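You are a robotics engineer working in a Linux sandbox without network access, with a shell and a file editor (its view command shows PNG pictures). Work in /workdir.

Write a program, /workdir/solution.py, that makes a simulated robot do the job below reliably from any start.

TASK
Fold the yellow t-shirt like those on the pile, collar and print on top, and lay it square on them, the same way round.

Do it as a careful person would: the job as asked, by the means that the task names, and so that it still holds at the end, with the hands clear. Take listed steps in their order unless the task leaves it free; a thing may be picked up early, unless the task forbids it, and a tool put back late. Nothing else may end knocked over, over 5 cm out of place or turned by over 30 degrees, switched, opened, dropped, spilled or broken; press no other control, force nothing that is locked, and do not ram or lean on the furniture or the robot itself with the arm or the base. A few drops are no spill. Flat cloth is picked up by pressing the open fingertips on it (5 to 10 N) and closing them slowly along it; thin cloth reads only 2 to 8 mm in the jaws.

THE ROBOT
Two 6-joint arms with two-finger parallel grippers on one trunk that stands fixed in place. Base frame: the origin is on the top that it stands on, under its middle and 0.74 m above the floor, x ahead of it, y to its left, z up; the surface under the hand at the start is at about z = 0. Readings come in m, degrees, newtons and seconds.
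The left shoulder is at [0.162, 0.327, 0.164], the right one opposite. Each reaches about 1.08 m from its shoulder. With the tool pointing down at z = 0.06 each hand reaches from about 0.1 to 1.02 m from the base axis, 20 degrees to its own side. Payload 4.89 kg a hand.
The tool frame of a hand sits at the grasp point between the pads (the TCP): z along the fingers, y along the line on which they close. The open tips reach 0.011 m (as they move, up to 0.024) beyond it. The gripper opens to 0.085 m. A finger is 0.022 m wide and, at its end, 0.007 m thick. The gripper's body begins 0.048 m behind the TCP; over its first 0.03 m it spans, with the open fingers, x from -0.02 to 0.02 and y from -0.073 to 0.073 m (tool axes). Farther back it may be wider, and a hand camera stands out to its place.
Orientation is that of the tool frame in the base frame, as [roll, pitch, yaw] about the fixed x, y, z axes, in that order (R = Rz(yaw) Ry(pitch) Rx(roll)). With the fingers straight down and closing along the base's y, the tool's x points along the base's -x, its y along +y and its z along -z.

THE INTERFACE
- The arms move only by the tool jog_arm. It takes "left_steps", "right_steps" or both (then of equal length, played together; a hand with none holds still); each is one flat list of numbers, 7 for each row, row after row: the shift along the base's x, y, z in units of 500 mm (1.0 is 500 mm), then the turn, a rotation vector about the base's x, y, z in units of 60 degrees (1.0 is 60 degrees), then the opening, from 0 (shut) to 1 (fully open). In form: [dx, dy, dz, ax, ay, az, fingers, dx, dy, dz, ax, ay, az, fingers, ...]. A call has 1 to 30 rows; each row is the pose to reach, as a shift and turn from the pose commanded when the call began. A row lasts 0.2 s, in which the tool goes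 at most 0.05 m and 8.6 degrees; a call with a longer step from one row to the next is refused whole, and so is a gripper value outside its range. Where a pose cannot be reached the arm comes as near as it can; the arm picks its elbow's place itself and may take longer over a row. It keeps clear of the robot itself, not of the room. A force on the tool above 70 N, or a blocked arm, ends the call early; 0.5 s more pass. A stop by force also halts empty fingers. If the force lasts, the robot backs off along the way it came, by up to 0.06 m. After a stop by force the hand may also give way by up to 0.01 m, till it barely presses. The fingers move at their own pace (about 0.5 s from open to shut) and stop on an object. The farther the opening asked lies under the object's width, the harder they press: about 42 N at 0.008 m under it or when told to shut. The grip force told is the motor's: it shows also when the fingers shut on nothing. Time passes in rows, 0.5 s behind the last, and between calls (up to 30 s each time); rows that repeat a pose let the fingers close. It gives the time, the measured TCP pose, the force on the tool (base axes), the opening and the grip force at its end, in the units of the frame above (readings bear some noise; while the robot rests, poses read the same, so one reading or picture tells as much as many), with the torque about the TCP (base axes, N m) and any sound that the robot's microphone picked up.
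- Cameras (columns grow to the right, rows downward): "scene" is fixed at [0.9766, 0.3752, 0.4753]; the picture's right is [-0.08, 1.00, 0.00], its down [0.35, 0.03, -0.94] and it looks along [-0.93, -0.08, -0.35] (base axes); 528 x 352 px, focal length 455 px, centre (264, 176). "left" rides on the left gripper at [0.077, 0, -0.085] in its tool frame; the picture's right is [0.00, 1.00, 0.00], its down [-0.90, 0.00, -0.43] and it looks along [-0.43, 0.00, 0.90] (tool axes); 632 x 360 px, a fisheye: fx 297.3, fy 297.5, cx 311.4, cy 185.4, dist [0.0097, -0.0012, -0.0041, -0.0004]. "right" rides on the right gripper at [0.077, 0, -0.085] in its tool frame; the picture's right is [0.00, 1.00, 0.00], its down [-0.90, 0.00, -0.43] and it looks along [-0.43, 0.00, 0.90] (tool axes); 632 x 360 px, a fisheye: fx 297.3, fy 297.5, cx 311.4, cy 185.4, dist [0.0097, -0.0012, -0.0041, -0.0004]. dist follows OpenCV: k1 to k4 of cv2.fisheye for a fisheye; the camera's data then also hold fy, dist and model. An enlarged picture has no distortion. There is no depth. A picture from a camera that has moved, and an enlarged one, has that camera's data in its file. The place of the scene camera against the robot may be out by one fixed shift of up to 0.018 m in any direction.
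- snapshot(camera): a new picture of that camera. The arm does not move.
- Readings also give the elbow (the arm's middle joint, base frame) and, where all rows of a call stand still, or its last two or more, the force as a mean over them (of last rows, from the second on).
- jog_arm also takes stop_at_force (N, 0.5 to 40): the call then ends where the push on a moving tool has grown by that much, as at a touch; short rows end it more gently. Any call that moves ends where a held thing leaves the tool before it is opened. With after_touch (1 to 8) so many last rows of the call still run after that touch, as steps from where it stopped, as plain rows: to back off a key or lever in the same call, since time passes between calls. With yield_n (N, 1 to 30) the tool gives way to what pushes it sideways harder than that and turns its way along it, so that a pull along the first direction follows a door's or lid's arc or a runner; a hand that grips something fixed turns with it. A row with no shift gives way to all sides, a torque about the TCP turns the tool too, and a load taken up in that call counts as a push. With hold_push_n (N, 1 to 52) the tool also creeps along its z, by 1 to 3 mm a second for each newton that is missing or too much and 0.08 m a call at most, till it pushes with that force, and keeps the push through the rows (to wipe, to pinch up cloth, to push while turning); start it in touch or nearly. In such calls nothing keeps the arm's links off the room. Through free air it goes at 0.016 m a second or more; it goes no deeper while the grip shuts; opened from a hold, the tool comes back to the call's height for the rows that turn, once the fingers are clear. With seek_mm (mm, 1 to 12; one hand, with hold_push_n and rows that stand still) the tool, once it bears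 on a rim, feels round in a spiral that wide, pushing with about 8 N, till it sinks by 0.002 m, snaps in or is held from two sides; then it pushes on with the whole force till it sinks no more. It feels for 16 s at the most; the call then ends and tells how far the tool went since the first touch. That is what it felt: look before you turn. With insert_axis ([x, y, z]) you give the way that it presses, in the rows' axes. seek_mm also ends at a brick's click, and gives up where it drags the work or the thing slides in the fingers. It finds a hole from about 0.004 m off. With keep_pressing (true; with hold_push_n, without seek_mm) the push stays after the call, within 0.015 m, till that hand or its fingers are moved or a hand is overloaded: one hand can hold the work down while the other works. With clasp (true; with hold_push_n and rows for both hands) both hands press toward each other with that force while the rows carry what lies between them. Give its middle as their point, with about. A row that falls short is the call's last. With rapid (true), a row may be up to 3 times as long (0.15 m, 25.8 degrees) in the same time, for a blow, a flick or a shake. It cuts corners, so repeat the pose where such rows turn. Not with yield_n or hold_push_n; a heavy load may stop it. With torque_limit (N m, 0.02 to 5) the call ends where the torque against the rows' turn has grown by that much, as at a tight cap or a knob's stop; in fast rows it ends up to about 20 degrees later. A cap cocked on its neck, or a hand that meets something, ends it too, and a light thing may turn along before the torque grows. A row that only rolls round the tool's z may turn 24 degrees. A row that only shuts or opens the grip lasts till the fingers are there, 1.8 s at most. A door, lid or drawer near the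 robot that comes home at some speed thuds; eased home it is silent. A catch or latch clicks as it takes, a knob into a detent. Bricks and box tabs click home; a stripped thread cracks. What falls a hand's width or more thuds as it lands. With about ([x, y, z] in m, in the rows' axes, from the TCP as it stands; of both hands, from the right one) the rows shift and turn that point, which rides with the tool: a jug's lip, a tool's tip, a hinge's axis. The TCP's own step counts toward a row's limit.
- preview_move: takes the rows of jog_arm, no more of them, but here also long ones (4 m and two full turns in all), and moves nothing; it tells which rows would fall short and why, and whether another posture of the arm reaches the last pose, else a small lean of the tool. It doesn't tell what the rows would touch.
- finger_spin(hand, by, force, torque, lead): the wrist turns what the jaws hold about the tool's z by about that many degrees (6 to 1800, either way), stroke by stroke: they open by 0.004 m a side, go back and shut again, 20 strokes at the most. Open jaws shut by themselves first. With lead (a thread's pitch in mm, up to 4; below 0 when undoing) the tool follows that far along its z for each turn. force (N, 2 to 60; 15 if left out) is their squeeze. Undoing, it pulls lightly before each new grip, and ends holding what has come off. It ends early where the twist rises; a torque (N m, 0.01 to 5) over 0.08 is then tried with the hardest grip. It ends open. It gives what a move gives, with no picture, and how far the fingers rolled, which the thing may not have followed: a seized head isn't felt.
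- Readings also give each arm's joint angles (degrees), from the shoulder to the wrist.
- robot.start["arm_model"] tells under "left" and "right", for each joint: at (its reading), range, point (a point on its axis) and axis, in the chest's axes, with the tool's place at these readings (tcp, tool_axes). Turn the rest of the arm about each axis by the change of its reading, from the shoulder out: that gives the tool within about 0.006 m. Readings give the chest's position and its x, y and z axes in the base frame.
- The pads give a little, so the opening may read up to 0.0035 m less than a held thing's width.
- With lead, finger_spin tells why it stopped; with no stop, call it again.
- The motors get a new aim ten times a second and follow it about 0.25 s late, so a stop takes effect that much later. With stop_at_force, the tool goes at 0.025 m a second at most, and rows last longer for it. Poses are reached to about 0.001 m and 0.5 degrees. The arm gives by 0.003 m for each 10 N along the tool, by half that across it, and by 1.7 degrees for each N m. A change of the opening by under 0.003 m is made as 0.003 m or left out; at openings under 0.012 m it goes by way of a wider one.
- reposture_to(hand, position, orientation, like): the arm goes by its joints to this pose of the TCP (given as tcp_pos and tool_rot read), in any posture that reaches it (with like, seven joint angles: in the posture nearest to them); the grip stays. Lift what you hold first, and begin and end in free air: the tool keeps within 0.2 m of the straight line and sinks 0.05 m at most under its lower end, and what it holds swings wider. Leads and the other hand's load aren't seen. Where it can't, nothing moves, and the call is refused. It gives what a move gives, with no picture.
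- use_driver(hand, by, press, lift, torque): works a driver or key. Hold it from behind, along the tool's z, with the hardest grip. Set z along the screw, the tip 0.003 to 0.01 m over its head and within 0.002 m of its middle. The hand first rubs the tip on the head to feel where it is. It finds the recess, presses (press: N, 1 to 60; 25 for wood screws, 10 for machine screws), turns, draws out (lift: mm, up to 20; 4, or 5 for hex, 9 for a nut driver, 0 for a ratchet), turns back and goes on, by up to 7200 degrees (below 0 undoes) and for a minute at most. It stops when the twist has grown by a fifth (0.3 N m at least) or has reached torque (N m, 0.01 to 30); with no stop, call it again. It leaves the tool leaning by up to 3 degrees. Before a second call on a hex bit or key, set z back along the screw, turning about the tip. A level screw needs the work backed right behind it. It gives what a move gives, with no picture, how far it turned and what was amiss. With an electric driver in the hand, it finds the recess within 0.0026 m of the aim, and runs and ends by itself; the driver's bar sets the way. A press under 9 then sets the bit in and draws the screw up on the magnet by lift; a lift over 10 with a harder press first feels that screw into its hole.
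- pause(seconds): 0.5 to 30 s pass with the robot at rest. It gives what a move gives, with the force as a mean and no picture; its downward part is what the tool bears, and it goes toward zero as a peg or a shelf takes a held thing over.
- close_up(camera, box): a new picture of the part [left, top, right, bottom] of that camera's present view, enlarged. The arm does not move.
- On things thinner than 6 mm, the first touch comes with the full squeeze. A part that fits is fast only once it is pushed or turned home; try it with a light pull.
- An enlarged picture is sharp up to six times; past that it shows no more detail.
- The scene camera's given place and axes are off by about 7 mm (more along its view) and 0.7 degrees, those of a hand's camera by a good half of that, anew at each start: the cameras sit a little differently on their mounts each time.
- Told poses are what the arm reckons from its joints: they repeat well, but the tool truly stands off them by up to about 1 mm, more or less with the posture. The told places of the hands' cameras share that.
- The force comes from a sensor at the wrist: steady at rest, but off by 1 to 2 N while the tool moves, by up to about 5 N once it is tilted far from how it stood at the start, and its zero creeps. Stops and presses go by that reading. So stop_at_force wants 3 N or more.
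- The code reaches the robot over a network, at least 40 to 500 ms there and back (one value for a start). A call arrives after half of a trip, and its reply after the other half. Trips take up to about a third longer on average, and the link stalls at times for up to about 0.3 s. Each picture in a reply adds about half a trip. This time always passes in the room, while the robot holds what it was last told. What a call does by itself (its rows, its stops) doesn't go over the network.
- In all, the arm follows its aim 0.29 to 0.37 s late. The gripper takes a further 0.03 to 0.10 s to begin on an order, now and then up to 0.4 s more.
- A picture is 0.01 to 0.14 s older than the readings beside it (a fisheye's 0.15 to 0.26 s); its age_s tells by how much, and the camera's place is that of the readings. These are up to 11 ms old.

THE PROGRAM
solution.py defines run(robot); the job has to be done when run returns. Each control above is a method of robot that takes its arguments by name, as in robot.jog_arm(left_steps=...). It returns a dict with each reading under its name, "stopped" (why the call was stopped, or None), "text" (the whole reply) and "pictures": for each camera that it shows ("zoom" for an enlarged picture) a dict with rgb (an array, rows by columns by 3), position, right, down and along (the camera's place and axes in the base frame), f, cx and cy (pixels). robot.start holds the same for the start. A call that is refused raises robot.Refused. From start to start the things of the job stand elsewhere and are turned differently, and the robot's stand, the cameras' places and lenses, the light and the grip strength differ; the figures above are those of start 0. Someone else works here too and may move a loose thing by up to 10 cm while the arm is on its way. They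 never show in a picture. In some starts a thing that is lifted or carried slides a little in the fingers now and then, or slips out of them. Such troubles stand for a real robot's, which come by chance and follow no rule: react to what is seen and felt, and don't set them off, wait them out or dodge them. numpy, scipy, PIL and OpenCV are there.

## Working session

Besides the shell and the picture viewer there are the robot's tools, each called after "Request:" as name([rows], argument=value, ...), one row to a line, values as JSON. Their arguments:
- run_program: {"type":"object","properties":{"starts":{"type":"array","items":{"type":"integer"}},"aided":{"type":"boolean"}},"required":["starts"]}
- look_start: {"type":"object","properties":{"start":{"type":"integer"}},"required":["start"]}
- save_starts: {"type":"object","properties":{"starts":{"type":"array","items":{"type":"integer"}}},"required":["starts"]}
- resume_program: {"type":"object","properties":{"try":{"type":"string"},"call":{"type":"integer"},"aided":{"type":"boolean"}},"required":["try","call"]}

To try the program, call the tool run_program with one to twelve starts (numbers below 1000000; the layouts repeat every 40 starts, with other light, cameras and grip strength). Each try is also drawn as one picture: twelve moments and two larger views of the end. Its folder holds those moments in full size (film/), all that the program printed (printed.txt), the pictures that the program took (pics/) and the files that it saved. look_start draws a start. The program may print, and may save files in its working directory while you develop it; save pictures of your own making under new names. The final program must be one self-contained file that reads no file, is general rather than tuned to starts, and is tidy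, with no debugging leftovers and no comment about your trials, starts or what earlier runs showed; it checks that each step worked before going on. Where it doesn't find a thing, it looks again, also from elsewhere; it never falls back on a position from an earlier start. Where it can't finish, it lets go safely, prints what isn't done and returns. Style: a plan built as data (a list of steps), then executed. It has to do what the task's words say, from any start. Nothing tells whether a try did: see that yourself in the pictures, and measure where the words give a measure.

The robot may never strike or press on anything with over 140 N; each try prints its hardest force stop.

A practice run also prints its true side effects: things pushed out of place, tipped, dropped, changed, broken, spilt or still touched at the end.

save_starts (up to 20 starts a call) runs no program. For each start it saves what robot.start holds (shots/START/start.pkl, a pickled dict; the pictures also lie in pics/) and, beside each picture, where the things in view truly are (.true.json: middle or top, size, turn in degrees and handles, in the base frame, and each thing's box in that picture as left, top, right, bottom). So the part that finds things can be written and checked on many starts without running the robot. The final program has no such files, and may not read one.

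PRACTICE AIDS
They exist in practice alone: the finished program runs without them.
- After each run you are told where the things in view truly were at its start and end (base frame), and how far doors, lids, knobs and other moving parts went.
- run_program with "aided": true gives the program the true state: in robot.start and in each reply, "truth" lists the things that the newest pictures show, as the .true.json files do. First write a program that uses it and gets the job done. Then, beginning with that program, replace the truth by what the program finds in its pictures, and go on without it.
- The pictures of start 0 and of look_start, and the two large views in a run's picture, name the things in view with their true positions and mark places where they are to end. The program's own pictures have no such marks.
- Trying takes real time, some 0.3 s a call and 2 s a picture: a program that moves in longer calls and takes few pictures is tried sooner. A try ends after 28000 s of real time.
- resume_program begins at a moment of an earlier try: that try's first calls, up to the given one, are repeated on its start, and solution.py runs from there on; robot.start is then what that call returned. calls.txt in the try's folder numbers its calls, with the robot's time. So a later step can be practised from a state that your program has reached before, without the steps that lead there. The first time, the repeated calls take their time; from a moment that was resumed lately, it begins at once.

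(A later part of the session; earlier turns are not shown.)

```bash
cd /workdir; for s in 779 758 756 745 747 748 751 753 755 729; do echo == $s; grep -h "^inspect\|^relay\|^Could\|^Not\|^The\|BLOCKED\|Error" runs/040_start$s/log.txt | cut -c1-170; done; for s in 802 790; do echo == $s;  grep -v "^  \[" runs/040_start$s/log.txt | sed 's/np.float64//g' | cut -c1-130 | grep -v "^fold\|^PILE\|^ \|^hems" | sed 's/ (\[\[.*//' ; done
```

```text
== 779
Could not fold its right side in: the fold is not where it belongs.
BLOCKED a pinch took no cloth
    if r['time_s']>CAP and min(r['left_tcp_pos'][2],r['right_tcp_pos'][2])>0.3 and min(r['left_gripper_width'],r['right_gripper_width'])>0.07: raise RuntimeError('time ca
RuntimeError: time cap
== 758
BLOCKED a pinch took no cloth
inspect [-0.     0.006] [0.006 0.003] [ 0.016 -0.009] -2.533
relay ['forced'] 0.006 [-0.106 -0.104]
inspect [0.001 0.006] [0.006 0.001] [ 0.004 -0.006] -0.786
The shirt is folded and lies on the pile.
== 756
inspect [0.007 0.001] [0.005 0.002] [-0.002 -0.003] -0.202
relay ['forced'] 0.002 [-0.117 -0.119]
inspect [-0.003  0.002] [0.006 0.002] [ 0.002 -0.001] 0.868
The shirt is folded and lies on the pile.
== 745
inspect [0.008 0.002] [0.002 0.003] [0.016 0.01 ] 4.264
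relay ['forced'] -0.007 [-0.111 -0.113]
inspect [0.009 0.017] [0.007 0.001] [0.016 0.008] 0.574
The shirt is folded and lies on the pile.
== 747
inspect [0.003 0.   ] [0.005 0.003] [ 0.005 -0.007] -3.87
relay ['forced'] 0.005 [-0.114 -0.11 ]
inspect [-0.  0.] [0.001 0.003] [ 0.001 -0.002] 1.156
The shirt is folded and lies on the pile.
== 748
inspect [ 0.017 -0.   ] [0.004 0.001] [ 0.023 -0.015] -3.399
relay ['forced'] 0.011 [-0.114 -0.11 ]
inspect [0.016 0.021] [0.006 0.012] [ 0.017 -0.009] 0.369
relay ["the shirt lies past the pile's edge"] 0.006 [-0.111 -0.113]
inspect [0.013 0.032] [0.007 0.016] [ 0.016 -0.008] 0.384
Could not see that it lies square: the shirt lies past the pile's edge and a corner of the shirt sticks out.
    if r['time_s']>CAP and min(r['left_tcp_pos'][2],r['right_tcp_pos'][2])>0.3 and min(r['left_gripper_width'],r['right_gripper_width'])>0.07: raise RuntimeError('time ca
RuntimeError: time cap
== 751
BLOCKED a pinch took no cloth
inspect [0.017 0.012] [0.005 0.011] [ 0.025 -0.017] -1.819
relay ['forced'] 0.012 [-0.102 -0.1  ]
inspect [0.01  0.019] [0.006 0.006] [ 0.014 -0.01 ] -0.433
The shirt is folded and lies on the pile.
== 753
inspect [0.009 0.005] [0.004 0.006] [ 0.001 -0.008] 5.065
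relay ['forced'] 0.006 [-0.111 -0.123]
inspect [0.001 0.012] [0.005 0.003] [ 0.007 -0.019] -3.024
The shirt is folded and lies on the pile.
== 755
inspect [0.003 0.013] [0.005 0.003] [0.019 0.   ] -1.98
relay ['forced'] -0.0 [-0.112 -0.106]
inspect [0.007 0.015] [0.006 0.002] [0.012 0.002] 2.667
The shirt is folded and lies on the pile.
== 729
inspect [0.006 0.008] [0.006 0.002] [ 0.014 -0.006] -0.58
relay ['forced'] 0.004 [-0.112 -0.115]
inspect [0.019 0.017] [0.006 0.004] [ 0.012 -0.007] -3.297
relay ["the shirt lies past the pile's edge"] 0.005 [-0.105 -0.111]
inspect [0.035 0.022] [0.01  0.011] [ 0.007 -0.011] -6.163
Could not see that it lies square: the shirt lies past the pile's edge.
Could not spread the shirt out on its face: a pinch took no cloth.
BLOCKED an arm was stopped
BLOCKED an arm was stopped
BLOCKED an arm was stopped
BLOCKED an arm was stopped
BLOCKED an arm was stopped
    if r['time_s']>CAP and min(r['left_tcp_pos'][2],r['right_tcp_pos'][2])>0.3 and min(r['left_gripper_width'],r['right_gripper_width'])>0.07: raise RuntimeError('time ca
RuntimeError: time cap
== 802
survey [0.099 0.014] 45.0 [0.426 0.147] 139.668
LOOK 1 t 13.4 area 0.035 pile [0.426 0.147] 139.668
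Could not spread the shirt out on its face: there is no room on the table to fold the shirt.
LOOK 2 t 46.0 area 0.035 pile [0.426 0.147] 139.668
Could not spread the shirt out on its face: there is no room on the table to fold the shirt.
LOOK 3 t 78.5 area 0.035 pile [0.426 0.147] 139.668
Could not spread the shirt out on its face: there is no room on the table to fold the shirt.
LOOK 4 t 110.9 area 0.035 pile [0.426 0.147] 139.668
Could not spread the shirt out on its face: there is no room on the table to fold the shirt.
LOOK 5 t 143.4 area 0.035 pile [0.426 0.147] 139.668
Could not spread the shirt out on its face: there is no room on the table to fold the shirt.
LOOK 6 t 175.9 area 0.035 pile [0.426 0.147] 139.668
Could not spread the shirt out on its face: there is no room on the table to fold the shirt.
LOOK 7 t 208.5 area 0.035 pile [0.426 0.147] 139.668
Could not spread the shirt out on its face: there is no room on the table to fold the shirt.
LOOK 8 t 241.1 area 0.035 pile [0.426 0.147] 139.668
Could not spread the shirt out on its face: there is no room on the table to fold the shirt.
LOOK 9 t 273.7 area 0.035 pile [0.426 0.147] 139.668
Could not spread the shirt out on its face: there is no room on the table to fold the shirt.
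LOOK 10 t 306.2 area 0.035 pile [0.426 0.147] 139.668
Could not spread the shirt out on its face: there is no room on the table to fold the shirt.
LOOK 11 t 338.6 area 0.035 pile [0.426 0.147] 139.668
Could not spread the shirt out on its face: there is no room on the table to fold the shirt.
Not done: spread the shirt out on its face; fold its left side in; fold its right side in; fold its hem up to its collar; lay it o
== 790
survey [0.111 0.031] 44.5 [0.473 0.149] 135.575
LOOK 1 t 16.0 area 0.035 pile [0.473 0.15 ] 135.119
site [0.17  0.215] -75.0 6.649
lay unravel (1, 0) span 0.292 [0.14 0.23] -67.5 flip True cost 9.325 pick 0.129 way 1.569
LOOK 2 t 85.1 area 0.107 pile [0.473 0.15 ] 135.119
lay open (0, 1) span 0.223 [ 0.23  -0.175] 97.5 flip False cost 5.862 pick 0.385 way 0.985
LOOK 3 t 121.7 area 0.106 pile [0.473 0.15 ] 135.119
lay turn (1, 0) span 0.242 [ 0.35  -0.145] 150.0 flip True cost 1.988 pick 0.407 way 0.684
LOOK 4 t 155.1 area 0.071 pile [0.473 0.149] 134.853
lay fold (1, 0) span 0.259 [0.17  0.215] -75.0 flip False cost 10.628 pick 0.108 way 1.191
LOOK 5 t 187.3 area 0.11 pile [0.473 0.149] 135.145
lay untwist (1, 0) span 0.461 [ 0.08 -0.01] -22.5 flip False cost 9.975 pick 0.612 way 2.668
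LOOK 6 t 222.8 area 0.121 pile [0.473 0.149] 135.145
lay fold (1, 0) span 0.283 [0.17  0.215] -75.0 flip False cost 11.146 pick 0.074 way 1.42
LOOK 7 t 257.2 area 0.13 pile [0.473 0.149] 135.272
lay fold (1, 0) span 0.288 [0.17  0.215] -75.0 flip False cost 11.242 pick 1.447 way 1.548
LOOK 8 t 296.0 area 0.13 pile [0.473 0.149] 135.032
lay untwist (0, 1) span 0.348 [ 0.305 -0.145] 112.5 flip False cost 7.022 pick 0.071 way 0.973
LOOK 9 t 328.5 area 0.139 pile [0.473 0.149] 135.249
lay turn (1, 0) span 0.288 [ 0.35  -0.115] 157.5 flip False cost 1.42 pick 1.926 way 0.227
LOOK 10 t 360.4 area 0.086 pile [0.473 0.149] 134.925
lay fold (1, 0) span 0.288 [0.17  0.215] -75.0 flip False cost 14.242 pick 0.0 way 1.548
LOOK 11 t 399.2 area 0.129 pile [0.473 0.149] 135.175
LOOK 12 t 418.5 area 0.102 pile [0.473 0.149] 134.906
side [0.084 0.087 0.088 0.089 0.09  0.09  0.09  0.09  0.09  0.089 0.088 0.086 0.085 0.085 0.086 0.085 0.085]
Traceback (most recent call last):
RuntimeError: time cap
```

```bash
cd /workdir; sed -n '/^half/,$p' runs/040_start729/log.txt | cut -c1-230 | head -70
```

```text
half [ 0.206 -0.09 ] [0.423 0.089] [[-0.087 -0.086 -0.086 -0.086 -0.085 -0.086 -0.087 -0.088]
 [ 0.088  0.088  0.088  0.088  0.088  0.088  0.088  0.087]] [0.207 0.211]
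  [837s t=202.9] l:[0.419, 0.42, 0.42] F[0.3, -1.0, 0.5] w0.0847 g0.2 r:[0.363, -0.226, 0.52] F[1.2, -0.3, 0.7] w0.0851 g0.0 
PILE 9 [ 0.265 -0.204] -1.999 {'centre': [0.302, 0.16, 0.014], 'top_z': 0.047, 'lies_open': 0.26}
fold 0.703 0.014 (0, 1)
  [848s t=207.1] l:[0.385, 0.226, 0.063] F[0.5, 0.0, 1.2] w0.0388 g0.0 r:[0.38, 0.086, 0.063] F[0.1, -0.9, 0.3] w0.0388 g0.0 
  [874s t=209.5] l:[0.369, 0.225, 0.031] F[5.4, -0.3, 19.1] w0.0068 g33.4 r:[0.363, 0.088, 0.031] F[5.1, 0.5, 16.8] w0.0057 g28.4 
  [946s t=216.3] l:[0.373, -0.137, 0.326] F[-0.2, -0.4, -0.2] w0.0065 g30.8 r:[0.368, -0.277, 0.326] F[-0.1, 0.3, -0.1] w0.0053 g27.1 
  [1012s t=222.7] l:[0.172, -0.117, 0.077] F[1.0, -1.2, 1.7] w0.0061 g30.1 r:[0.162, -0.26, 0.077] F[-0.8, 0.1, 0.9] w0.0053 g26.3 
  [1026s t=224.9] l:[0.133, -0.114, 0.203] F[-0.8, -0.1, 0.3] w0.0236 g0.0 r:[0.126, -0.255, 0.203] F[-0.6, -2.4, -0.8] w0.0239 g0.1 
  [1028s t=228.5] l:[0.419, 0.42, 0.419] F[-0.6, -1.0, 0.1] w0.0851 g0.1 r:[0.361, -0.176, 0.519] F[0.6, -0.2, 0.5] w0.0851 g0.2 
PILE 10 [ 0.265 -0.204] -1.999 {'centre': [0.251, -0.204, 0.058], 'top_z': 0.082, 'lies_open': 0.28}
inspect [0.006 0.008] [0.006 0.002] [ 0.014 -0.006] -0.58
relay ['forced'] 0.004 [-0.112 -0.115]
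fold 1.526 0.014 (1, 0)
  [1037s t=234.3] l:[0.167, -0.122, 0.107] F[0.1, -0.2, 1.0] w0.0388 g0.0 r:[0.168, -0.262, 0.108] F[-0.2, -0.7, 0.3] w0.0388 g0.0 
  [1121s t=237.6] l:[0.186, -0.122, 0.072] F[-0.8, -0.8, 4.6] w0.0084 g6.9 r:[0.186, -0.262, 0.074] F[-4.4, -3.7, 20.3] w0.0046 g37.7 
  [1144s t=239.4] l:[0.186, -0.122, 0.072] F[-0.3, -0.4, 4.1] w0.0065 g38.2 r:[0.187, -0.262, 0.074] F[-3.3, -3.3, 19.7] w0.0046 g37.6 
  [1211s t=246.2] l:[0.304, -0.127, 0.227] F[1.0, -0.1, 0.2] w0.0061 g37.9 r:[0.308, -0.266, 0.226] F[0.1, -0.8, 0.0] w0.0042 g38.2 
  [1251s t=250.1] l:[0.174, -0.118, 0.079] F[0.3, 0.0, 0.8] w0.0061 g37.9 r:[0.163, -0.26, 0.076] F[-0.5, -0.7, 0.8] w0.0042 g37.6 
  [1265s t=252.7] l:[0.134, -0.115, 0.203] F[0.4, -0.7, 0.0] w0.0236 g0.1 r:[0.122, -0.256, 0.203] F[-0.2, -2.1, -1.2] w0.0236 g0.1 
  [1268s t=256.4] l:[0.42, 0.42, 0.42] F[0.0, -1.1, 0.4] w0.0851 g0.1 r:[0.361, -0.176, 0.519] F[0.5, 0.1, 0.0] w0.0851 g0.1 
PILE 12 [ 0.265 -0.204] -1.999 {'centre': [0.257, -0.205, 0.055], 'top_z': 0.077, 'lies_open': 0.3}
inspect [0.019 0.017] [0.006 0.004] [ 0.012 -0.007] -3.297
relay ["the shirt lies past the pile's edge"] 0.005 [-0.105 -0.111]
fold 1.442 0.014 (1, 0)
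  [1277s t=262.2] l:[0.17, -0.122, 0.108] F[0.0, -1.1, 1.4] w0.0391 g0.1 r:[0.174, -0.262, 0.108] F[0.3, -0.8, 0.4] w0.0388 g0.0 
  [1306s t=264.6] l:[0.19, -0.122, 0.07] F[-0.1, -0.7, 1.0] w0.0042 g37.4 r:[0.193, -0.262, 0.074] F[-3.3, -1.1, 16.2] w0.0049 g25.0 
  [1362s t=271.4] l:[0.304, -0.126, 0.227] F[0.8, -0.1, 0.8] w0.0042 g35.9 r:[0.308, -0.265, 0.226] F[0.1, -0.6, 0.0] w0.0046 g24.1 
  [1388s t=275.0] l:[0.175, -0.118, 0.079] F[0.4, 0.1, 1.4] w0.0042 g35.2 r:[0.164, -0.259, 0.077] F[0.3, -1.1, -0.7] w0.0046 g24.2 
  [1399s t=277.6] l:[0.135, -0.115, 0.203] F[0.3, 0.1, 1.2] w0.0243 g0.1 r:[0.122, -0.256, 0.203] F[-0.7, -1.8, -1.3] w0.0239 g0.1 
  [1401s t=281.4] l:[0.42, 0.42, 0.419] F[0.1, -1.1, 0.5] w0.0851 g0.1 r:[0.362, -0.175, 0.519] F[0.1, -1.0, 0.1] w0.0851 g0.1 
PILE 14 [ 0.265 -0.204] -1.999 {'centre': [0.265, -0.202, 0.054], 'top_z': 0.078, 'lies_open': 0.3}
inspect [0.035 0.022] [0.01  0.011] [ 0.007 -0.011] -6.163
Could not see that it lies square: the shirt lies past the pile's edge.
  [1405s t=284.3] l:[0.392, 0.017, 0.519] F[-0.1, 0.0, 0.9] w0.0851 g0.1 r:[0.42, -0.42, 0.419] F[0.3, -0.1, 0.1] w0.0851 g0.1 
  [1413s t=290.7] l:[0.182, -0.132, 0.11] F[0.2, 0.2, 1.1] w0.0331 g0.0 r:[0.167, -0.252, 0.11] F[0.6, -1.1, 0.7] w0.0327 g0.1 
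  [1425s t=293.1] l:[0.198, -0.134, 0.072] F[-0.7, -1.0, 1.2] w0.0 g30.7 r:[0.182, -0.254, 0.072] F[-0.7, -1.1, 0.2] w0.0 g30.6 
Could not spread the shirt out on its face: a pinch took no cloth.
  [1437s t=295.5] l:[0.182, -0.128, 0.19] F[-0.2, -0.1, 0.4] w0.0327 g0.1 r:[0.171, -0.25, 0.194] F[0.3, -1.2, 0.5] w0.0327 g0.0 
  [1439s t=297.9] l:[0.26, 0.064, 0.52] F[-0.4, 0.1, -0.5] w0.0851 g0.1 r:[0.42, -0.42, 0.421] F[0.4, 0.1, -0.2] w0.0851 g0.0 
  [1442s t=301.1] l:[0.436, 0.27, 0.58] F[-0.1, -0.7, 0.4] w0.0851 g0.1 r:[0.437, -0.269, 0.58] F[0.5, -0.4, 0.5] w0.0851 g0.1 
  [1446s t=303.5] l:[0.397, 0.329, 0.52] F[0.5, -0.7, 0.8] w0.0851 g0.1 r:[0.396, -0.33, 0.52] F[0.8, -0.1, 0.5] w0.0851 g0.1 
  [1450s t=306.5] l:[0.416, 0.2, 0.46] F[-0.2, 0.2, 0.5] w0.0851 g0.0 r:[0.417, -0.2, 0.46] F[0.5, -0.9, 0.6] w0.0851 g0.2 
survey [0.29 0.07] 0.0 [ 0.276 -0.237] -7.41
  [1456s t=310.5] l:[0.42, 0.419, 0.42] F[0.5, -0.8, 0.7] w0.0851 g0.0 r:[0.402, -0.159, 0.52] F[0.6, -0.3, 0.3] w0.0851 g0.0 
LOOK 15 t 310.5 area 0.008 pile [ 0.278 -0.219] -7.172 ([[0.363, -0.143, 0.045], [0.364, -0.266, 0.047]], 0.3, 0.078)
site [0.59  0.095] 172.5 1.061
hems [(np.float64(0.35), np.float64(0.33), np.float64(0.21)), (np.float64(0.43), np.float64(0.31), np.float64(0.182))] False
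  [1485s t=327.4] l:[0.285, -0.104, 0.068] F[2.0, -2.3, 11.9] w0.0353 g2.2 r:[0.418, -0.254, 0.064] F[0.4, -1.3, 1.7] w0.0327 g0.1 
  [1504s t=328.6] l:[0.284, -0.103, 0.057] F[0.2, 0.3, 0.4] w0.0293 g0.4 r:[0.419, -0.255, 0.06] F[0.8, -1.6, 5.6] w0.0331 g0.6 stopped in row 3 (right hand): the force on the tool passed its limit at 70 N (the reading
BLOCKED an arm was stopped
  [1512s t=330.1] l:[0.283, -0.101, 0.143] F[-0.2, -0.8, 0.1] w0.0334 g0.0 r:[0.418, -0.254, 0.143] F[0.1, -0.1, -0.1] w0.0327 g0.0 
  [1517s t=332.7] l:[0.42, 0.42, 0.421] F[-0.2, -1.0, 0.2] w0.0847 g0.1 r:[0.356, -0.096, 0.52] F[0.5, -1.0, -0.2] w0.0851 g0.1 
  [1520s t=335.6] l:[0.37, 0.27, 0.58] F[-1.0, -0.2, 0.3] w0.0847 g0.1 r:[0.37, -0.27, 0.58] F[0.6, 0.4, 0.4] w0.0851 g0.1 
  [1524s t=338.0] l:[0.33, 0.33, 0.52] F[0.2, 0.4, 0.7] w0.0847 g0.1 r:[0.33, -0.33, 0.52] F[0.7, -0.3, 0.5] w0.0851 g0.1 
  [1528s t=341.0] l:[0.35, 0.2, 0.461] F[-0.2, 0.6, 0.2] w0.0847 g0.1 r:[0.35, -0.2, 0.46] F[0.8, -0.9, 0.2] w0.0851 g0.2 
survey [0.29 0.07] 0.0 [ 0.276 -0.209] -6.244
  [1534s t=345.2] l:[0.42, 0.42, 0.421] F[0.2, -1.2, 0.8] w0.0847 g0.0 r:[0.405, -0.151, 0.52] F[0.5, -0.1, 0.0] w0.0851 g0.2 
  [1537s t=347.7] l:[0.388, 0.27, 0.58] F[-0.2, -0.3, 0.6] w0.0847 g0.0 r:[0.389, -0.27, 0.581] F[0.5, -0.1, 0.1] w0.0851 g0.0 
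  [1541s t=350.1] l:[0.349, 0.33, 0.521] F[0.5, -0.2, 1.6] w0.0847 g0.1 r:[0.349, -0.33, 0.521] F[0.5, -0.6, 0.8] w0.0851 g0.2 
  [1545s t=353.1] l:[0.369, 0.2, 0.46] F[-0.1, 0.3, 0.4] w0.0847 g0.1 r:[0.369, -0.2, 0.46] F[0.4, -1.6, 0.4] w0.0851 g0.1 
survey [0.29 0.07] 0.0 [ 0.274 -0.21 ] -5.088
  [1551s t=357.2] l:[0.42, 0.42, 0.421] F[0.2, -1.1, 0.8] w0.0847 g0.0 r:[0.402, -0.151, 0.52] F[0.4, -0.9, -0.2] w0.0851 g0.0 
  [1553s t=359.8] l:[0.44, 0.27, 0.58] F[-0.2, 0.2, 1.0] w0.0847 g0.0 r:[0.439, -0.27, 0.58] F[0.6, -0.1, 0.2] w0.0851 g0.1 
  [1556s t=362.2] l:[0.4, 0.33, 0.521] F[0.2, -1.1, 0.8] w0.0847 g0.1 r:[0.4, -0.33, 0.52] F[0.8, 0.0, 0.4] w0.0851 g0.2 
  [1560s t=365.1] l:[0.42, 0.2, 0.46] F[0.0, 0.6, 0.4] w0.0847 g0.1 r:[0.42, -0.2, 0.46] F[0.4, -1.2, 0.5] w0.0851 g0.0 
survey [0.29 0.07] 0.0 [ 0.273 -0.21 ] -6.406
LOOK 16 t 365.1 area 0.009 pile [ 0.273 -0.21 ] -6.406 ([[0.362, -0.119, 0.045], [0.36, -0.24, 0.043]], 0.3, 0.074)
hems [(np.float64(0.37), np.float64(0.27), np.float64(0.204)), (np.float64(0.32), np.float64(0.25), np.float64(0.238))] False
```

```bash
cd /workdir/dev && wc -l *.py | tail -30 && cat job.py
```

```text
     7 t23.py
     8 t24.py
    14 t25.py
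    11 t26.py
    14 t27.py
    15 t28.py
    18 t29.py
    33 t3.py
     9 t30.py
    17 t31.py
    11 t32.py
    16 t33.py
     9 t34.py
    20 t35.py
    18 t36.py
    22 t37.py
    14 t38.py
     5 t39.py
    10 t4.py
     6 t40.py
    14 t5.py
    15 t6.py
    10 t7.py
    10 t8.py
    13 t9.py
     6 truth.py
     2 variant.py
   279 vision.py
   174 x.py
  2795 total
from site_ import *
from collections import namedtuple

# ---------------------------------------------------------------- the job
WIDE_GRID = Grid((0.3, 0), np.array([0.65, 0.95]), 0.0025)
SURVEY = np.array([[[0.40, 0.27, 0.58, 0, -20, 0, 1], [0.40, -0.27, 0.58, 0, -20, 0, 1]],
                   [[0.36, 0.33, 0.52, 50, -20, 0, 1], [0.36, -0.33, 0.52, -50, -20, 0, 1]],
                   [[0.38, 0.20, 0.46, -50, -20, 0, 1], [0.38, -0.20, 0.46, 50, -20, 0, 1]]], float)
PINCH_MARKS, RELEASE_MARKS = 10, 6
FLAT_FIT = 0.78


def fringe(places, margin):
    """Places on the rim of what the given ones span, and a margin beyond."""
    ways = heading(np.arange(0, 360, 20.0))
    return places[(ways @ places.T).argmax(-1)] + margin * ways


class Grasp:
    """Two places on the cloth's rim by which to lift it, the ways that the rim faces there, how far apart the hands
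    may draw them, and the height of what it lies on. The first place is on the shirt's left as seen from behind."""

    def __init__(self, edges, facings, widest, face_up=False, height=0.0):
        order = [1, 0] if face_up else [0, 1]
        self.edges, self.facings = np.array(edges)[order], np.array(facings, float)[order]
        self.widest, self.height = widest, height


def hem_grasp(hem, face_up):
    if hem.width < 0.29:
        return Grasp(hem.corners, hem.facings, 0.31, face_up)
    edges = hem.corners + np.outer((1, -1), 0.018 * unit(hem.corners[1] - hem.corners[0]))
    return Grasp(edges, [hem.frame.angle + 180] * 2, 0.288, face_up)


def shoulder_grasp(cloth, frame, face_up):
    facings, local = frame.angle + np.array([30, -30]), frame.local(cloth.outline)
    upper = cloth.outline[(local[:, X] > 0.25) & (abs(local[:, Y]) > 0.125)]
    return Grasp(upper[(heading(facings) @ upper.T).argmax(-1)], facings, 0.52, face_up)


def wide_grasps(cloth, random):
    """Pairs of places on the outline, corners and far-apart ones first."""
    outline, facings = cloth.outline, cloth.facings()
    index, pointing = cloth.corners()
    facings[index] = pointing
    picks = np.union1d(index, np.arange(0, len(outline), 20))
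    bonus = 0.04 * np.isin(picks, index) + random.uniform(0, 0.01, len(picks))
    apart = norm(outline[picks, None] - outline[picks])
    merit = np.triu(np.minimum(apart, 0.4) + bonus[:, None] + bonus) * (apart > 0.1) * (apart < 0.5)
    for _ in range(20):
        pair = picks[list(np.unravel_index(merit.argmax(), merit.shape))]
        yield Grasp(outline[pair], facings[pair], 0.52)
        merit -= 0.02 * np.add.outer(*[norm(outline[picks] - outline[k]) < 0.05 for k in pair], dtype=float)


def hanging(mark, turns, span):
    """A held mark with its grips the span apart and given one facing, and the hands' half turns to go with it."""
    held, middle = mark.copy(), mark[:, :2].mean(0)
    held[:, :2] = middle + unit(mark[:, :2] - middle) * span / 2
    held[:, FACING] = mark[0, FACING]
    return held, np.array(turns) + mark[:, FACING] - mark[0, FACING]


class Lie:
    """What is known of how the shirt lies, from the way in which it was last laid out."""

    def __init__(self):
        self.last = self.left_at = None
        self.face_up = self.untwisted = False
        self.leeway = 3.0

    def follow(self, aim, held):
        self.last, self.left_at = aim.name, held[:, :2]
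        self.face_up ^= bool(held[0, LEAN] > 0)
        self.untwisted = aim.name in ("untwist", "turn", "fold")
        self.leeway += 2 * (aim.name == "turn")

    def judge(self, cloth):
        """The likely hems, the likeliest first, and the shirt's own frame if it was laid by its hem and came out flat."""
        prints = find_prints(cloth.image, cloth.grid, cloth.mask)
        self.face_up = bool(prints) or self.face_up and self.last in ("untwist", "turn")
        hems, by_hem = find_hems(cloth, prints), self.last in ("open", "fold")
        for hem in hems:
            if by_hem or self.last == "turn":
                hem.likeness += hem.lies_at(self.left_at) * (0.5 if not by_hem else 0.1 if hem.fit > FLAT_FIT else -0.4)
        hems.sort(key=lambda hem: -hem.likeness)
        return hems, centre_line(cloth, hems[0]) if by_hem and hems and hems[0].fit > FLAT_FIT else None


def require(holds, fault):
    if not np.all(holds):
        raise Setback(fault)


class Job:
    def __init__(self, robot):
        self.robot, self.arms = robot, Arms(robot)
        self.random = np.random.default_rng(0)
        self.mounts = np.zeros((2, 6))
        self.table = Box((0, 0), 0, (2, 2))
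        self.pile = self.site = self.cloth = self.expected = self.shirt = self.stacked = None
        self.failed_picks, self.way_back, self.surveys, self.lenience = [], [], 0, 0.0

    # -------------------------------------------------------- looking
    def go(self, frame, then):
        """Takes the hands through free air to a frame and on; where they fall short, it parts the arms and tries anew."""
        way_back, self.way_back = self.way_back, []
        for attempt in range(4):
            start = roomier(self.arms.frame, self.table, self.random) if attempt else self.arms.frame.copy()
            stops = route(start, frame, self.table, 0.004 + 0.008 * attempt, self.random, way_back)
            self.arms.trail = [self.arms.frame.copy()]
            try:
                self.arms.move([start] * bool(attempt) + stops + list(then), 0.11)
                break
            except Blocked:
                if attempt == 3 or self.arms.reply.get("stopped"):
                    raise
        self.arms.trail = []

    def snapshot(self, hand):
        return Picture(self.robot.snapshot(camera=HANDS[hand])["pictures"][HANDS[hand]], hand)

    def note_pile(self, picture):
        """Takes in where a picture shows the pile; False if it does not show it."""
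        pile = find_pile(picture.from_above(self.mounts, WIDE_GRID, PILE_TOP), WIDE_GRID, self.table, self.pile)
        if pile and self.pile and norm(pile.centre - self.pile.centre) < 0.008:
            pile = Box(pile.centre, self.pile.angle + 0.4 * wrap(pile.angle - self.pile.angle), PILE_HALF)
        self.pile = pile or self.pile
        return pile is not None

    def cloth_in(self, picture, grid, height=0.006):
        camera = picture.camera(self.mounts)[0]
        over_pile = camera[:2] + (grid.points - camera[:2]) * (camera[2] - PILE_TOP) / (camera[2] - height)
        hidden = np.minimum(self.pile.outside(grid.points), self.pile.outside(over_pile)) < 0.012
        return find_cloth(picture.from_above(self.mounts, grid, height), grid, self.table, hidden)

    def survey(self):
        """Finds the table, the cameras' true seats, the pile and the shirt; each time from somewhat other places."""
        pictures, frames = [], SURVEY.copy()
        frames[..., X] += 0.04 * np.sin(2 * self.surveys)
        frames[..., YAW] += 20 * np.sin(self.surveys) * SIDE
        self.surveys += 1
        for frame in frames:
            self.go(frame, [frame] * 3)
            pictures += [self.snapshot(hand) for hand in (0, 1)]
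        images = [picture.from_above(self.mounts, WIDE_GRID) for picture in pictures]
        table = find_table(images, WIDE_GRID)
        require(table is not None, "the table's rim was not found")
        if not self.mounts.any():
            self.mounts = find_mounts(pictures, images, WIDE_GRID, table)
        self.table = find_table([p.from_above(self.mounts, WIDE_GRID) for p in pictures], WIDE_GRID) or table
        require(any(self.note_pile(picture) for picture in pictures) or self.pile is not None, "the pile was not found")
        cloths = [cloth for cloth in (self.cloth_in(picture, WIDE_GRID) for picture in pictures) if cloth]
        require(len(cloths) > 0, "the loose shirt was not found")
        self.expected = max(cloths[:2], key=lambda cloth: cloth.area).outline
        dev.log('survey', self.table.centre, self.table.angle, self.pile.centre, self.pile.angle)  # DEV

    def look_from_above(self, places):
        """Takes a hand's camera over the places and returns its picture."""
        hand, frame = viewpoint(places, self.arms.frame, self.table)
        self.go(frame, [frame] * 3)
        return self.snapshot(hand)

    def enlarge(self, picture, places, height=0.0):
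        pixels = picture.pixels(self.mounts, places, height)
        size = picture.data["rgb"].shape[1::-1]
        box = [*np.clip(pixels.min(0), 0, size), *np.clip(pixels.max(0), 0, size)]
        reply = self.robot.close_up(camera=HANDS[picture.hand], box=[int(v) for v in box])
        dev.truth(reply)  # DEV
        return Picture(reply["pictures"]["zoom"], picture.hand)

    def look(self, height=0.006):
        """Finds the loose shirt anew, where it is expected or else wherever it shows, and the pile with it."""
        places = fringe(self.expected, 0.03)
        for _ in range(3):
            picture = self.look_from_above(places)
            self.note_pile(picture)
            cloth = self.cloth_in(picture, WIDE_GRID)
            if cloth is None:
                self.survey()
                places = fringe(self.expected, 0.03)
                continue
            places = fringe(cloth.outline, 0.015)
            if hidden_share(self.arms.frame, picture.hand, places) == 0:
                break
            places = fringe(cloth.outline, 0.05)
        low, high = places.min(0), places.max(0)
        grid = Grid((low + high) / 2, (high - low) / 2 + 0.06, 0.001)
        self.cloth = self.cloth_in(self.enlarge(picture, fringe(places, 0.04)), grid, height)
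        require(self.cloth is not None, "the loose shirt was not found")
        self.expected = self.cloth.outline
        dev.cloth(self)  # DEV
        return self.cloth

    def look_at_pile(self):
        """An enlarged picture of the pile from above."""
        places = fringe(self.pile.place(PILE_HALF * [(1, 1), (1, -1), (-1, 1), (-1, -1)]), 0.07)
        return self.enlarge(self.look_from_above(places), places, PILE_TOP)

    # -------------------------------------------------------- handling
    def holding(self):
        return all(0.0006 < self.arms.read(h, "gripper_width") < 0.03 for h in (0, 1))

    def pinch(self, way):
        """Does the first marks of a stroke, which pinch the cloth, and shuts anew any grip that is slack."""
        self.cloth = None
        self.failed_picks.append((way.marks[3, :, :2], way.hands, way.turns))
        try:
            self.go(way.frames[0], way.frames[[1, 1]])
            self.arms.resync()
            self.arms.trail = list(way.frames[:2])
            self.arms.move(way.frames[2:PINCH_MARKS])
        except Blocked as blocked:
            raise Missed(blocked) from blocked
        slack = [h for h in (0, 1) if self.arms.read(h, "grip_force") < 12]
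        if slack:
            shut, eased = self.arms.frame.copy(), self.arms.frame.copy()
            eased[slack, GRIP] = 0.005 / JAW_SPAN
            self.arms.move([eased, shut, shut])
        self.arms.trail = list(way.frames[[0, 1, 2, 2, 3, PINCH_MARKS - 1]])
        if not self.holding():
            raise Missed("a pinch took no cloth")
        self.failed_picks.pop()

    def has_failed(self, stroke, hands, turns):
        """Whether a stroke's pinch has failed before with these hands and half turns, or three times with any."""
        same = [pick[1:] for pick in self.failed_picks if norm(pick[0] - stroke[3, :, :2]).max() < 0.02]
        return len(same) >= 3 or (hands, turns) in same

    def carry(self, frames, step=0.048):
        self.arms.move(frames, step, leeway=0.025)
        if not self.holding():
            raise Blocked("a grip lost the cloth")

    def finish(self, frames, step=0.048):
        """Does the rest of a stroke, which ends by letting go."""
        self.carry(frames[:-RELEASE_MARKS], step)
        emptied = frames[:-RELEASE_MARKS].copy()
        emptied[..., GRIP] = frames[-1, :, GRIP]
        self.arms.trail = list(emptied[-4:])
        self.arms.move(frames[-RELEASE_MARKS:], leeway=0.025)
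        self.arms.trail = []
        self.way_back = [frame for frame in emptied[::-1] if frame[:, Z].min() > 0.17][:3]

    def take_back(self):
        """Goes back along a motion that was not finished, and so lets go where it began."""
        if self.arms.trail:
            self.arms.play(rows_through([self.arms.frame, *self.arms.trail[::-1]], 0.048))
        if self.arms.frame[:, GRIP].min() < 0.1:
            opened = self.arms.frame.copy()
            opened[:, GRIP] = 0.3
            self.arms.play([opened] * 3)
        self.arms.trail = []

    def stretch(self, widest):
        """Draws the hands apart till the cloth between them is taut; returns by how much they are then to part."""
        start, goal = self.arms.frame.copy(), self.arms.frame.copy()
        goal[:, Y] += SIDE / 2 * max(widest, 0.002)
        taut = not self.arms.play(rows_through([start, goal], 0.005), stop_at_force=3.5)
        if not self.holding():
            raise Blocked("a grip lost the cloth")
        return SIDE @ (self.arms.frame - start)[:, Y] - 0.012 * taut

    # -------------------------------------------------------- spreading the shirt out
    def way_to_lift(self, grasp, aim_for, worst):
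        """How to pinch the places of a grasp and hold them up, so that a lay costing less than worst can follow."""
        if self.table.outside(grasp.edges).max() > 0.005 or self.pile.outside(grasp.edges).min() < 0.022 - 9 * grasp.height:
            return None
        span = min(norm(grasp.edges[0] - grasp.edges[1]) + 0.05, grasp.widest)
        marks, aim = pinch_marks(grasp.edges, grasp.facings, 0.028, grasp.height), aim_for(span)
        options, found = [], []
        for hands in EITHER_ORDER:
            stroke = np.array(marks + lift_marks(marks[-1], hands, self.site.middle))
            for _, turns in choices(stroke, [hands]):
                rough = rough_cost(stroke[[0, 2, -5, -4, -3, -2, -1]], hands, turns, self.table)
                if rough < 7 and not self.has_failed(stroke, hands, turns):
                    held, held_turns = hanging(stroke[-1], turns, span)
                    cost = min(option[2] for option in self.site.lay_options(held, hands, held_turns, aim))
                    options += [(rough + cost, stroke, hands, turns)] if cost < worst else []
        for rough, stroke, hands, turns in sorted(options, key=lambda option: option[0]):
            if any(cost < rough + 1 for cost, _ in found):
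                break
            way = Way(stroke, hands, turns, self.table)
            held, held_turns = hanging(stroke[-1], turns, span)
            lay = way.clear and self.site.lay(held, hands, held_turns, aim)
            if lay:
                found.append((lay[2] + way.cost, way))
        return min(found, key=lambda option: option[0])[1] if found else None

    def spread(self, grasp, way, aim_for):
        """Lifts the cloth by a grasp, pulls it taut and lays it out; returns the aim, the place and the last mark held."""
        self.pinch(way)
        self.carry(way.frames[PINCH_MARKS:])
        span = norm(way.marks[-1, 0, :2] - way.marks[-1, 1, :2])
        span += self.stretch(grasp.widest - span)
        options = []
        for span in span * np.array([1, 0.8, 0.6]):
            (held, turns), aim = hanging(way.marks[-1], way.turns, span), aim_for(span)
            found = self.site.lay(held, way.hands, turns, aim)
            options += [(*found, aim)] if found else []
            if found and (found[2] < self.site.fair_cost or aim.name == "fold"):
                break
        if not options:
            raise Blocked("there is no room to lay the shirt out")
        lay, place, cost, aim = min(options, key=lambda option: option[2])
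        dev.log('lay', aim.name, way.hands, 'span', span, place.centre, wrap(place.angle), 'flip', lay.marks[-1, 0, LEAN] > 0, 'cost', cost, 'pick', way.cost, 'way', lay.cost)  # DEV
        self.site.shunned.append(place)
        self.carry([*lay.frames[:4], lay.frames[3]])
        self.expected = place.place(np.concatenate([aim.profile, aim.profile * (1, -1)]))
        self.finish(lay.frames[4:])
        self.site.shunned.pop()
        return aim, place, lay.marks[-RELEASE_MARKS - 1]

    def take_off_pile(self):
        """Takes the shirt off the pile by its folded edge, unless it shows on the table."""
        stacked, self.stacked = self.stacked, None
        if self.cloth_in(self.look_from_above(fringe(np.vstack([self.expected, stacked.centre]), 0.1)), WIDE_GRID):
            return
        for side in (0.06, 0.05, 0.07):
            edges = stacked.place([(-PILE_HALF[0], side), (-PILE_HALF[0], -side)])
            grasp = Grasp(edges, [stacked.angle + 180] * 2, 0.2, height=PILE_HEIGHT + 0.004)
            way = self.way_to_lift(grasp, aim_to_unravel, np.inf)
            if way:
                self.spread(grasp, way, aim_to_unravel)
                return
        raise Setback("the hands cannot get at the shirt on the pile")

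    def moves(self, hems, shirt, lie):
        """What may be done next to the cloth, the best first: a grasp, the aim for a span, the worst cost allowed."""
        if shirt and not lie.untwisted:
            yield shoulder_grasp(self.cloth, shirt, lie.face_up), lambda span: aim_to_untwist(span, lie.face_up), self.site.fair_cost
        for hem in hems[:2]:
            grasp = hem_grasp(hem, lie.face_up)
            if hem.likeness > 0.55 and (lie.untwisted or shirt):
                yield grasp, lambda span: aim_to_fold(lie.face_up), self.site.least_cost + lie.leeway
                yield grasp, lambda span: aim_to_turn(lie.face_up), np.inf
            elif hem.likeness > 0.55:
                yield grasp, lambda span: aim_to_open(), np.inf
        for worst in (self.site.fair_cost, np.inf):
            for grasp in wide_grasps(self.cloth, self.random):
                yield grasp, aim_to_unravel, worst

    def next_move(self, hems, shirt, lie):
        for grasp, aim_for, worst in self.moves(hems, shirt, lie):
            way = self.way_to_lift(grasp, aim_for, worst)
            if way:
                return grasp, way, aim_for
        self.failed_picks = []
        raise Setback("the hands cannot get at the shirt")

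    def can_fold(self, shirt):
        right, left = self.cloth.reach(shirt, Y, [0.3])
        sleeves = np.clip([left[0], right[0]], (0.16, -0.24), (0.24, -0.16))
        return len(self.site.folding_ways(shirt.centre, shirt.angle, sleeves=sleeves)) == 4

    def flatten(self):
        """Lifts and lays the shirt till it lies flat on its face, untwisted, where it can be folded."""
        if self.stacked:
            self.take_off_pile()
        lie = Lie()
        for attempt in range(14):
            cloth = self.look()
            if self.site is None or norm(self.pile.centre - self.site.pile.centre) > 0.015:
                self.site = Site(self.table, self.pile)
                dev.log('site', self.site.best.centre, self.site.best.angle, self.site.least_cost)  # DEV
            hems, shirt = lie.judge(cloth)
            dev.log('hems', [(round(h.fit, 2), round(h.likeness, 2), round(h.width, 3)) for h in hems[:2]], lie.face_up)  # DEV
            if lie.last == "fold":
                lie.untwisted = shirt and hems[0].fit > 0.9 - 0.008 * max(attempt - 7, 0) and hems[0].width > 0.29
                if lie.untwisted and not lie.face_up and self.can_fold(shirt):
                    self.shirt = shirt
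                    return
            grasp, way, aim_for = self.next_move(hems, shirt, lie)
            dev.show(cloth, grasp.edges)  # DEV
            try:
                aim, place, held = self.spread(grasp, way, aim_for)
            except Blocked as blocked:
                dev.log('BLOCKED', blocked)  # DEV
                self.take_back()
                lie = lie if isinstance(blocked, Missed) else Lie()
                continue
            if aim.name == lie.last and aim.name in ("turn", "fold"):
                self.site.shunned.append(place)
            lie.follow(aim, held)
        raise Setback("the shirt does not lie flat")

    # -------------------------------------------------------- folding
    def do(self, strokes):
        """Does the first of these strokes that the hands can do, from its pinch to its release."""
        for stroke in strokes:
            way = self.site.way(stroke, allowed=lambda hands, turns: not self.has_failed(stroke, hands, turns))
            if way:
                dev.log('fold', way.cost, way.room, way.hands)  # DEV
                dev.show(self.cloth, stroke[3, :, :2])  # DEV
                self.pinch(way)
                return self.finish(way.frames[PINCH_MARKS:], 0.03)
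        raise Setback("the hands cannot get to where they are needed")

    def fold(self, folds, frame):
        self.do(placed(marks, frame.centre[None], np.array([frame.angle]))[0] for marks in folds)

    def reach(self, axis, levels):
        """The lowest and the highest coordinate of the shirt along one of its own axes, at levels of the other."""
        ends = np.array((self.cloth or self.look()).reach(self.shirt, axis, levels))
        require(np.isfinite(ends), "the shirt is not where it was")
        return ends

    def near_edges(self, levels):
        """Pairs of places on the near end of the folded shirt, about its middle at these levels: the best one first."""
        middle = self.reach(Y, levels).mean()
        return [np.stack([self.reach(X, sides)[0], sides], -1) for sides in middle + GRIPS + np.c_[[0, 0.008, -0.008]]]

    def within(self, values, wanted, tolerance):
        return abs(np.asarray(values) - wanted) < tolerance + self.lenience

    def fold_side(self, side):
        """Turns one side of the shirt in, by the hem's corner and the sleeve."""
        levels = np.append(self.reach(X, side * 0.125)[0] + (0.028, 0.04, 0.055), np.arange(0.29, 0.34, 0.005))
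        edges = np.stack([levels, self.reach(Y, levels)[int(side > 0)]], -1)
        sleeves = 3 + abs(edges[3:, Y]).argmax(), 5, -1
        self.fold((side_fold_marks(edges[[corner, sleeve]]) for sleeve in sleeves for corner in range(3)), self.shirt)
        levels = np.arange(0.03, 0.37, 0.02)
        edge = side * self.reach(Y, levels)[int(side > 0)]
        dev.log('side', edge)  # DEV
        require(self.within(edge, np.interp(levels, *FOLD_LINE.T) + 0.005, 0.019), "the fold is not where it belongs")

    def fold_in_half(self):
        """Turns the hem up to the collar."""
        hems = self.near_edges((0.04, 0.06))
        collar = self.shirt.local(self.cloth.outline)[:, X].max()
        self.fold((half_fold_marks(edges, collar) for edges in hems), self.shirt)
        local = self.shirt.local(self.look(0.015).outline)
        low, high = local.min(0), local.max(0)
        sides, ends = self.reach(Y, np.linspace(low[X] + 0.025, high[X] - 0.06, 8)), self.reach(X, GRIPS)[0]
        dev.log('half', low, high, sides, ends)  # DEV
        require(self.within(high - low, (PACKET_LENGTH, PACKET_WIDTH + 0.004), 0.022), "the packet has not the pile's size")
        require(self.within(sides.T, (low[Y], high[Y]), 0.018) & self.within(ends, low[X], 0.018), "the packet is not square")

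    def stack(self):
        """Takes the packet by its folded edge and lays it on the pile, turning it over."""
        folded = self.near_edges((0.24, 0.27, 0.3))
        picture = self.look_at_pile()
        if not self.note_pile(picture):
            self.survey()
        dev.pile(self, picture, PILE_TOP)  # DEV
        self.stacked = self.pile
        self.do(carry_strokes(edges, self.shirt.centre[None], np.array([self.shirt.angle]), self.pile)[0] for edges in folded)

    def inspect(self):
        """The stack's outline, and a list of what is amiss with the way in which the shirt lies on it."""
        picture, grid = self.look_at_pile(), Grid(self.pile.centre, 0.25, 0.001)
        dev.pile(self, picture, 0.06)  # DEV
        stack = find_cloth(picture.from_above(self.mounts, grid, 0.055), grid, self.table, self.pile.outside(grid.points) > 0.12)
        require(stack is not None, "the pile was not found")
        prints = find_prints(balanced(picture.from_above(self.mounts, grid, 0.078), self.table.outside(grid.points) < 0),
                             grid, stack.mask)
        require(len(prints) > 0, "the print is not on top")
        self.stacked = top = prints[0]
        past_pile = abs(self.pile.local(stack.outline)).max(0) - (PACKET_LENGTH / 2, PACKET_WIDTH / 2)
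        sides = abs(np.array(stack.reach(self.pile, Y, np.arange(-0.09, 0.085, 0.005))))
        dev.log('inspect', past_pile, sides.max(-1) - np.median(sides, -1), self.pile.local(top.centre), wrap(top.angle - self.pile.angle))  # DEV
        require(past_pile < 0.05, "the shirt has come unfolded")
        checks = {"the shirt lies askew on the pile": abs(wrap(top.angle - self.pile.angle)) < 10,
                  "the print is off the middle of the pile": self.within(self.pile.local(top.centre)[Y], 0, 0.025),
                  "the shirt lies past the pile's edge": self.within(past_pile.clip(0), 0, 0.019),
                  "a corner of the shirt sticks out": self.within(sides.max(-1), np.median(sides, -1), 0.014)}
        return stack, [fault for fault, holds in checks.items() if not np.all(holds)]

    def square_up(self):
        """Checks that the print is on top and in the middle and that nothing sticks out; else lays the packet anew."""
        stack, faults = self.inspect()
        for attempt in range(2):
            faults = faults or ['forced'] * (attempt == 0 and dev.force())  # DEV
            if not faults:
                return
            aside = np.clip(-0.7 * self.pile.local(self.stacked.centre)[Y], -0.02, 0.02)
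            ends = [np.stack([stack.reach(self.pile, X, sides)[0], sides], -1) for sides in GRIPS * np.c_[[1, 0.85]]]
            require(np.isfinite(ends), "the shirt is not where it was")
            dev.log('relay', faults, aside, ends[0][:, 0]); self.cloth = stack; dev.N += 1  # DEV
            self.fold((relay_marks(edges, aside) for edges in ends), self.pile)
            stack, faults = self.inspect()
        require(not faults, " and ".join(faults))


# ---------------------------------------------------------------- the plan
# After a setback the work goes back to an earlier step, as long as the robot's clock shows no more than retry_till.
Step = namedtuple("Step", "name action arguments back_to retry_till")
PLAN = [
    Step("find the pile and the shirt", Job.survey, (), 0, 300),
    Step("spread the shirt out on its face", Job.flatten, (), 1, 1500),
    Step("fold its left side in", Job.fold_side, (1,), 1, 1500),
    Step("fold its right side in", Job.fold_side, (-1,), 1, 1500),
    Step("fold its hem up to its collar", Job.fold_in_half, (), 1, 1500),
    Step("lay it on the pile", Job.stack, (), 1, 1500),
    Step("see that it lies square", Job.square_up, (), 1, 600),
]
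MOST_SETBACKS = 10


def run(robot):
    job, index, setbacks = Job(robot), 0, 0
    while index < len(PLAN):
        step = PLAN[index]
        try:
            step.action(job, *step.arguments)
            index += 1
        except Setback as setback:
            print(f"Could not {step.name}: {setback}.")
            job.take_back()
            setbacks += 1
            if setbacks > MOST_SETBACKS or job.arms.reply["time_s"] > step.retry_till:
                print("Not done: " + "; ".join(left.name for left in PLAN[index:]) + ".")
                return
            if not isinstance(setback, Missed):
                index = step.back_to
                job.lenience = min(job.lenience + 0.002, 0.006)
    print("The shirt is folded and lies on the pile.")
```

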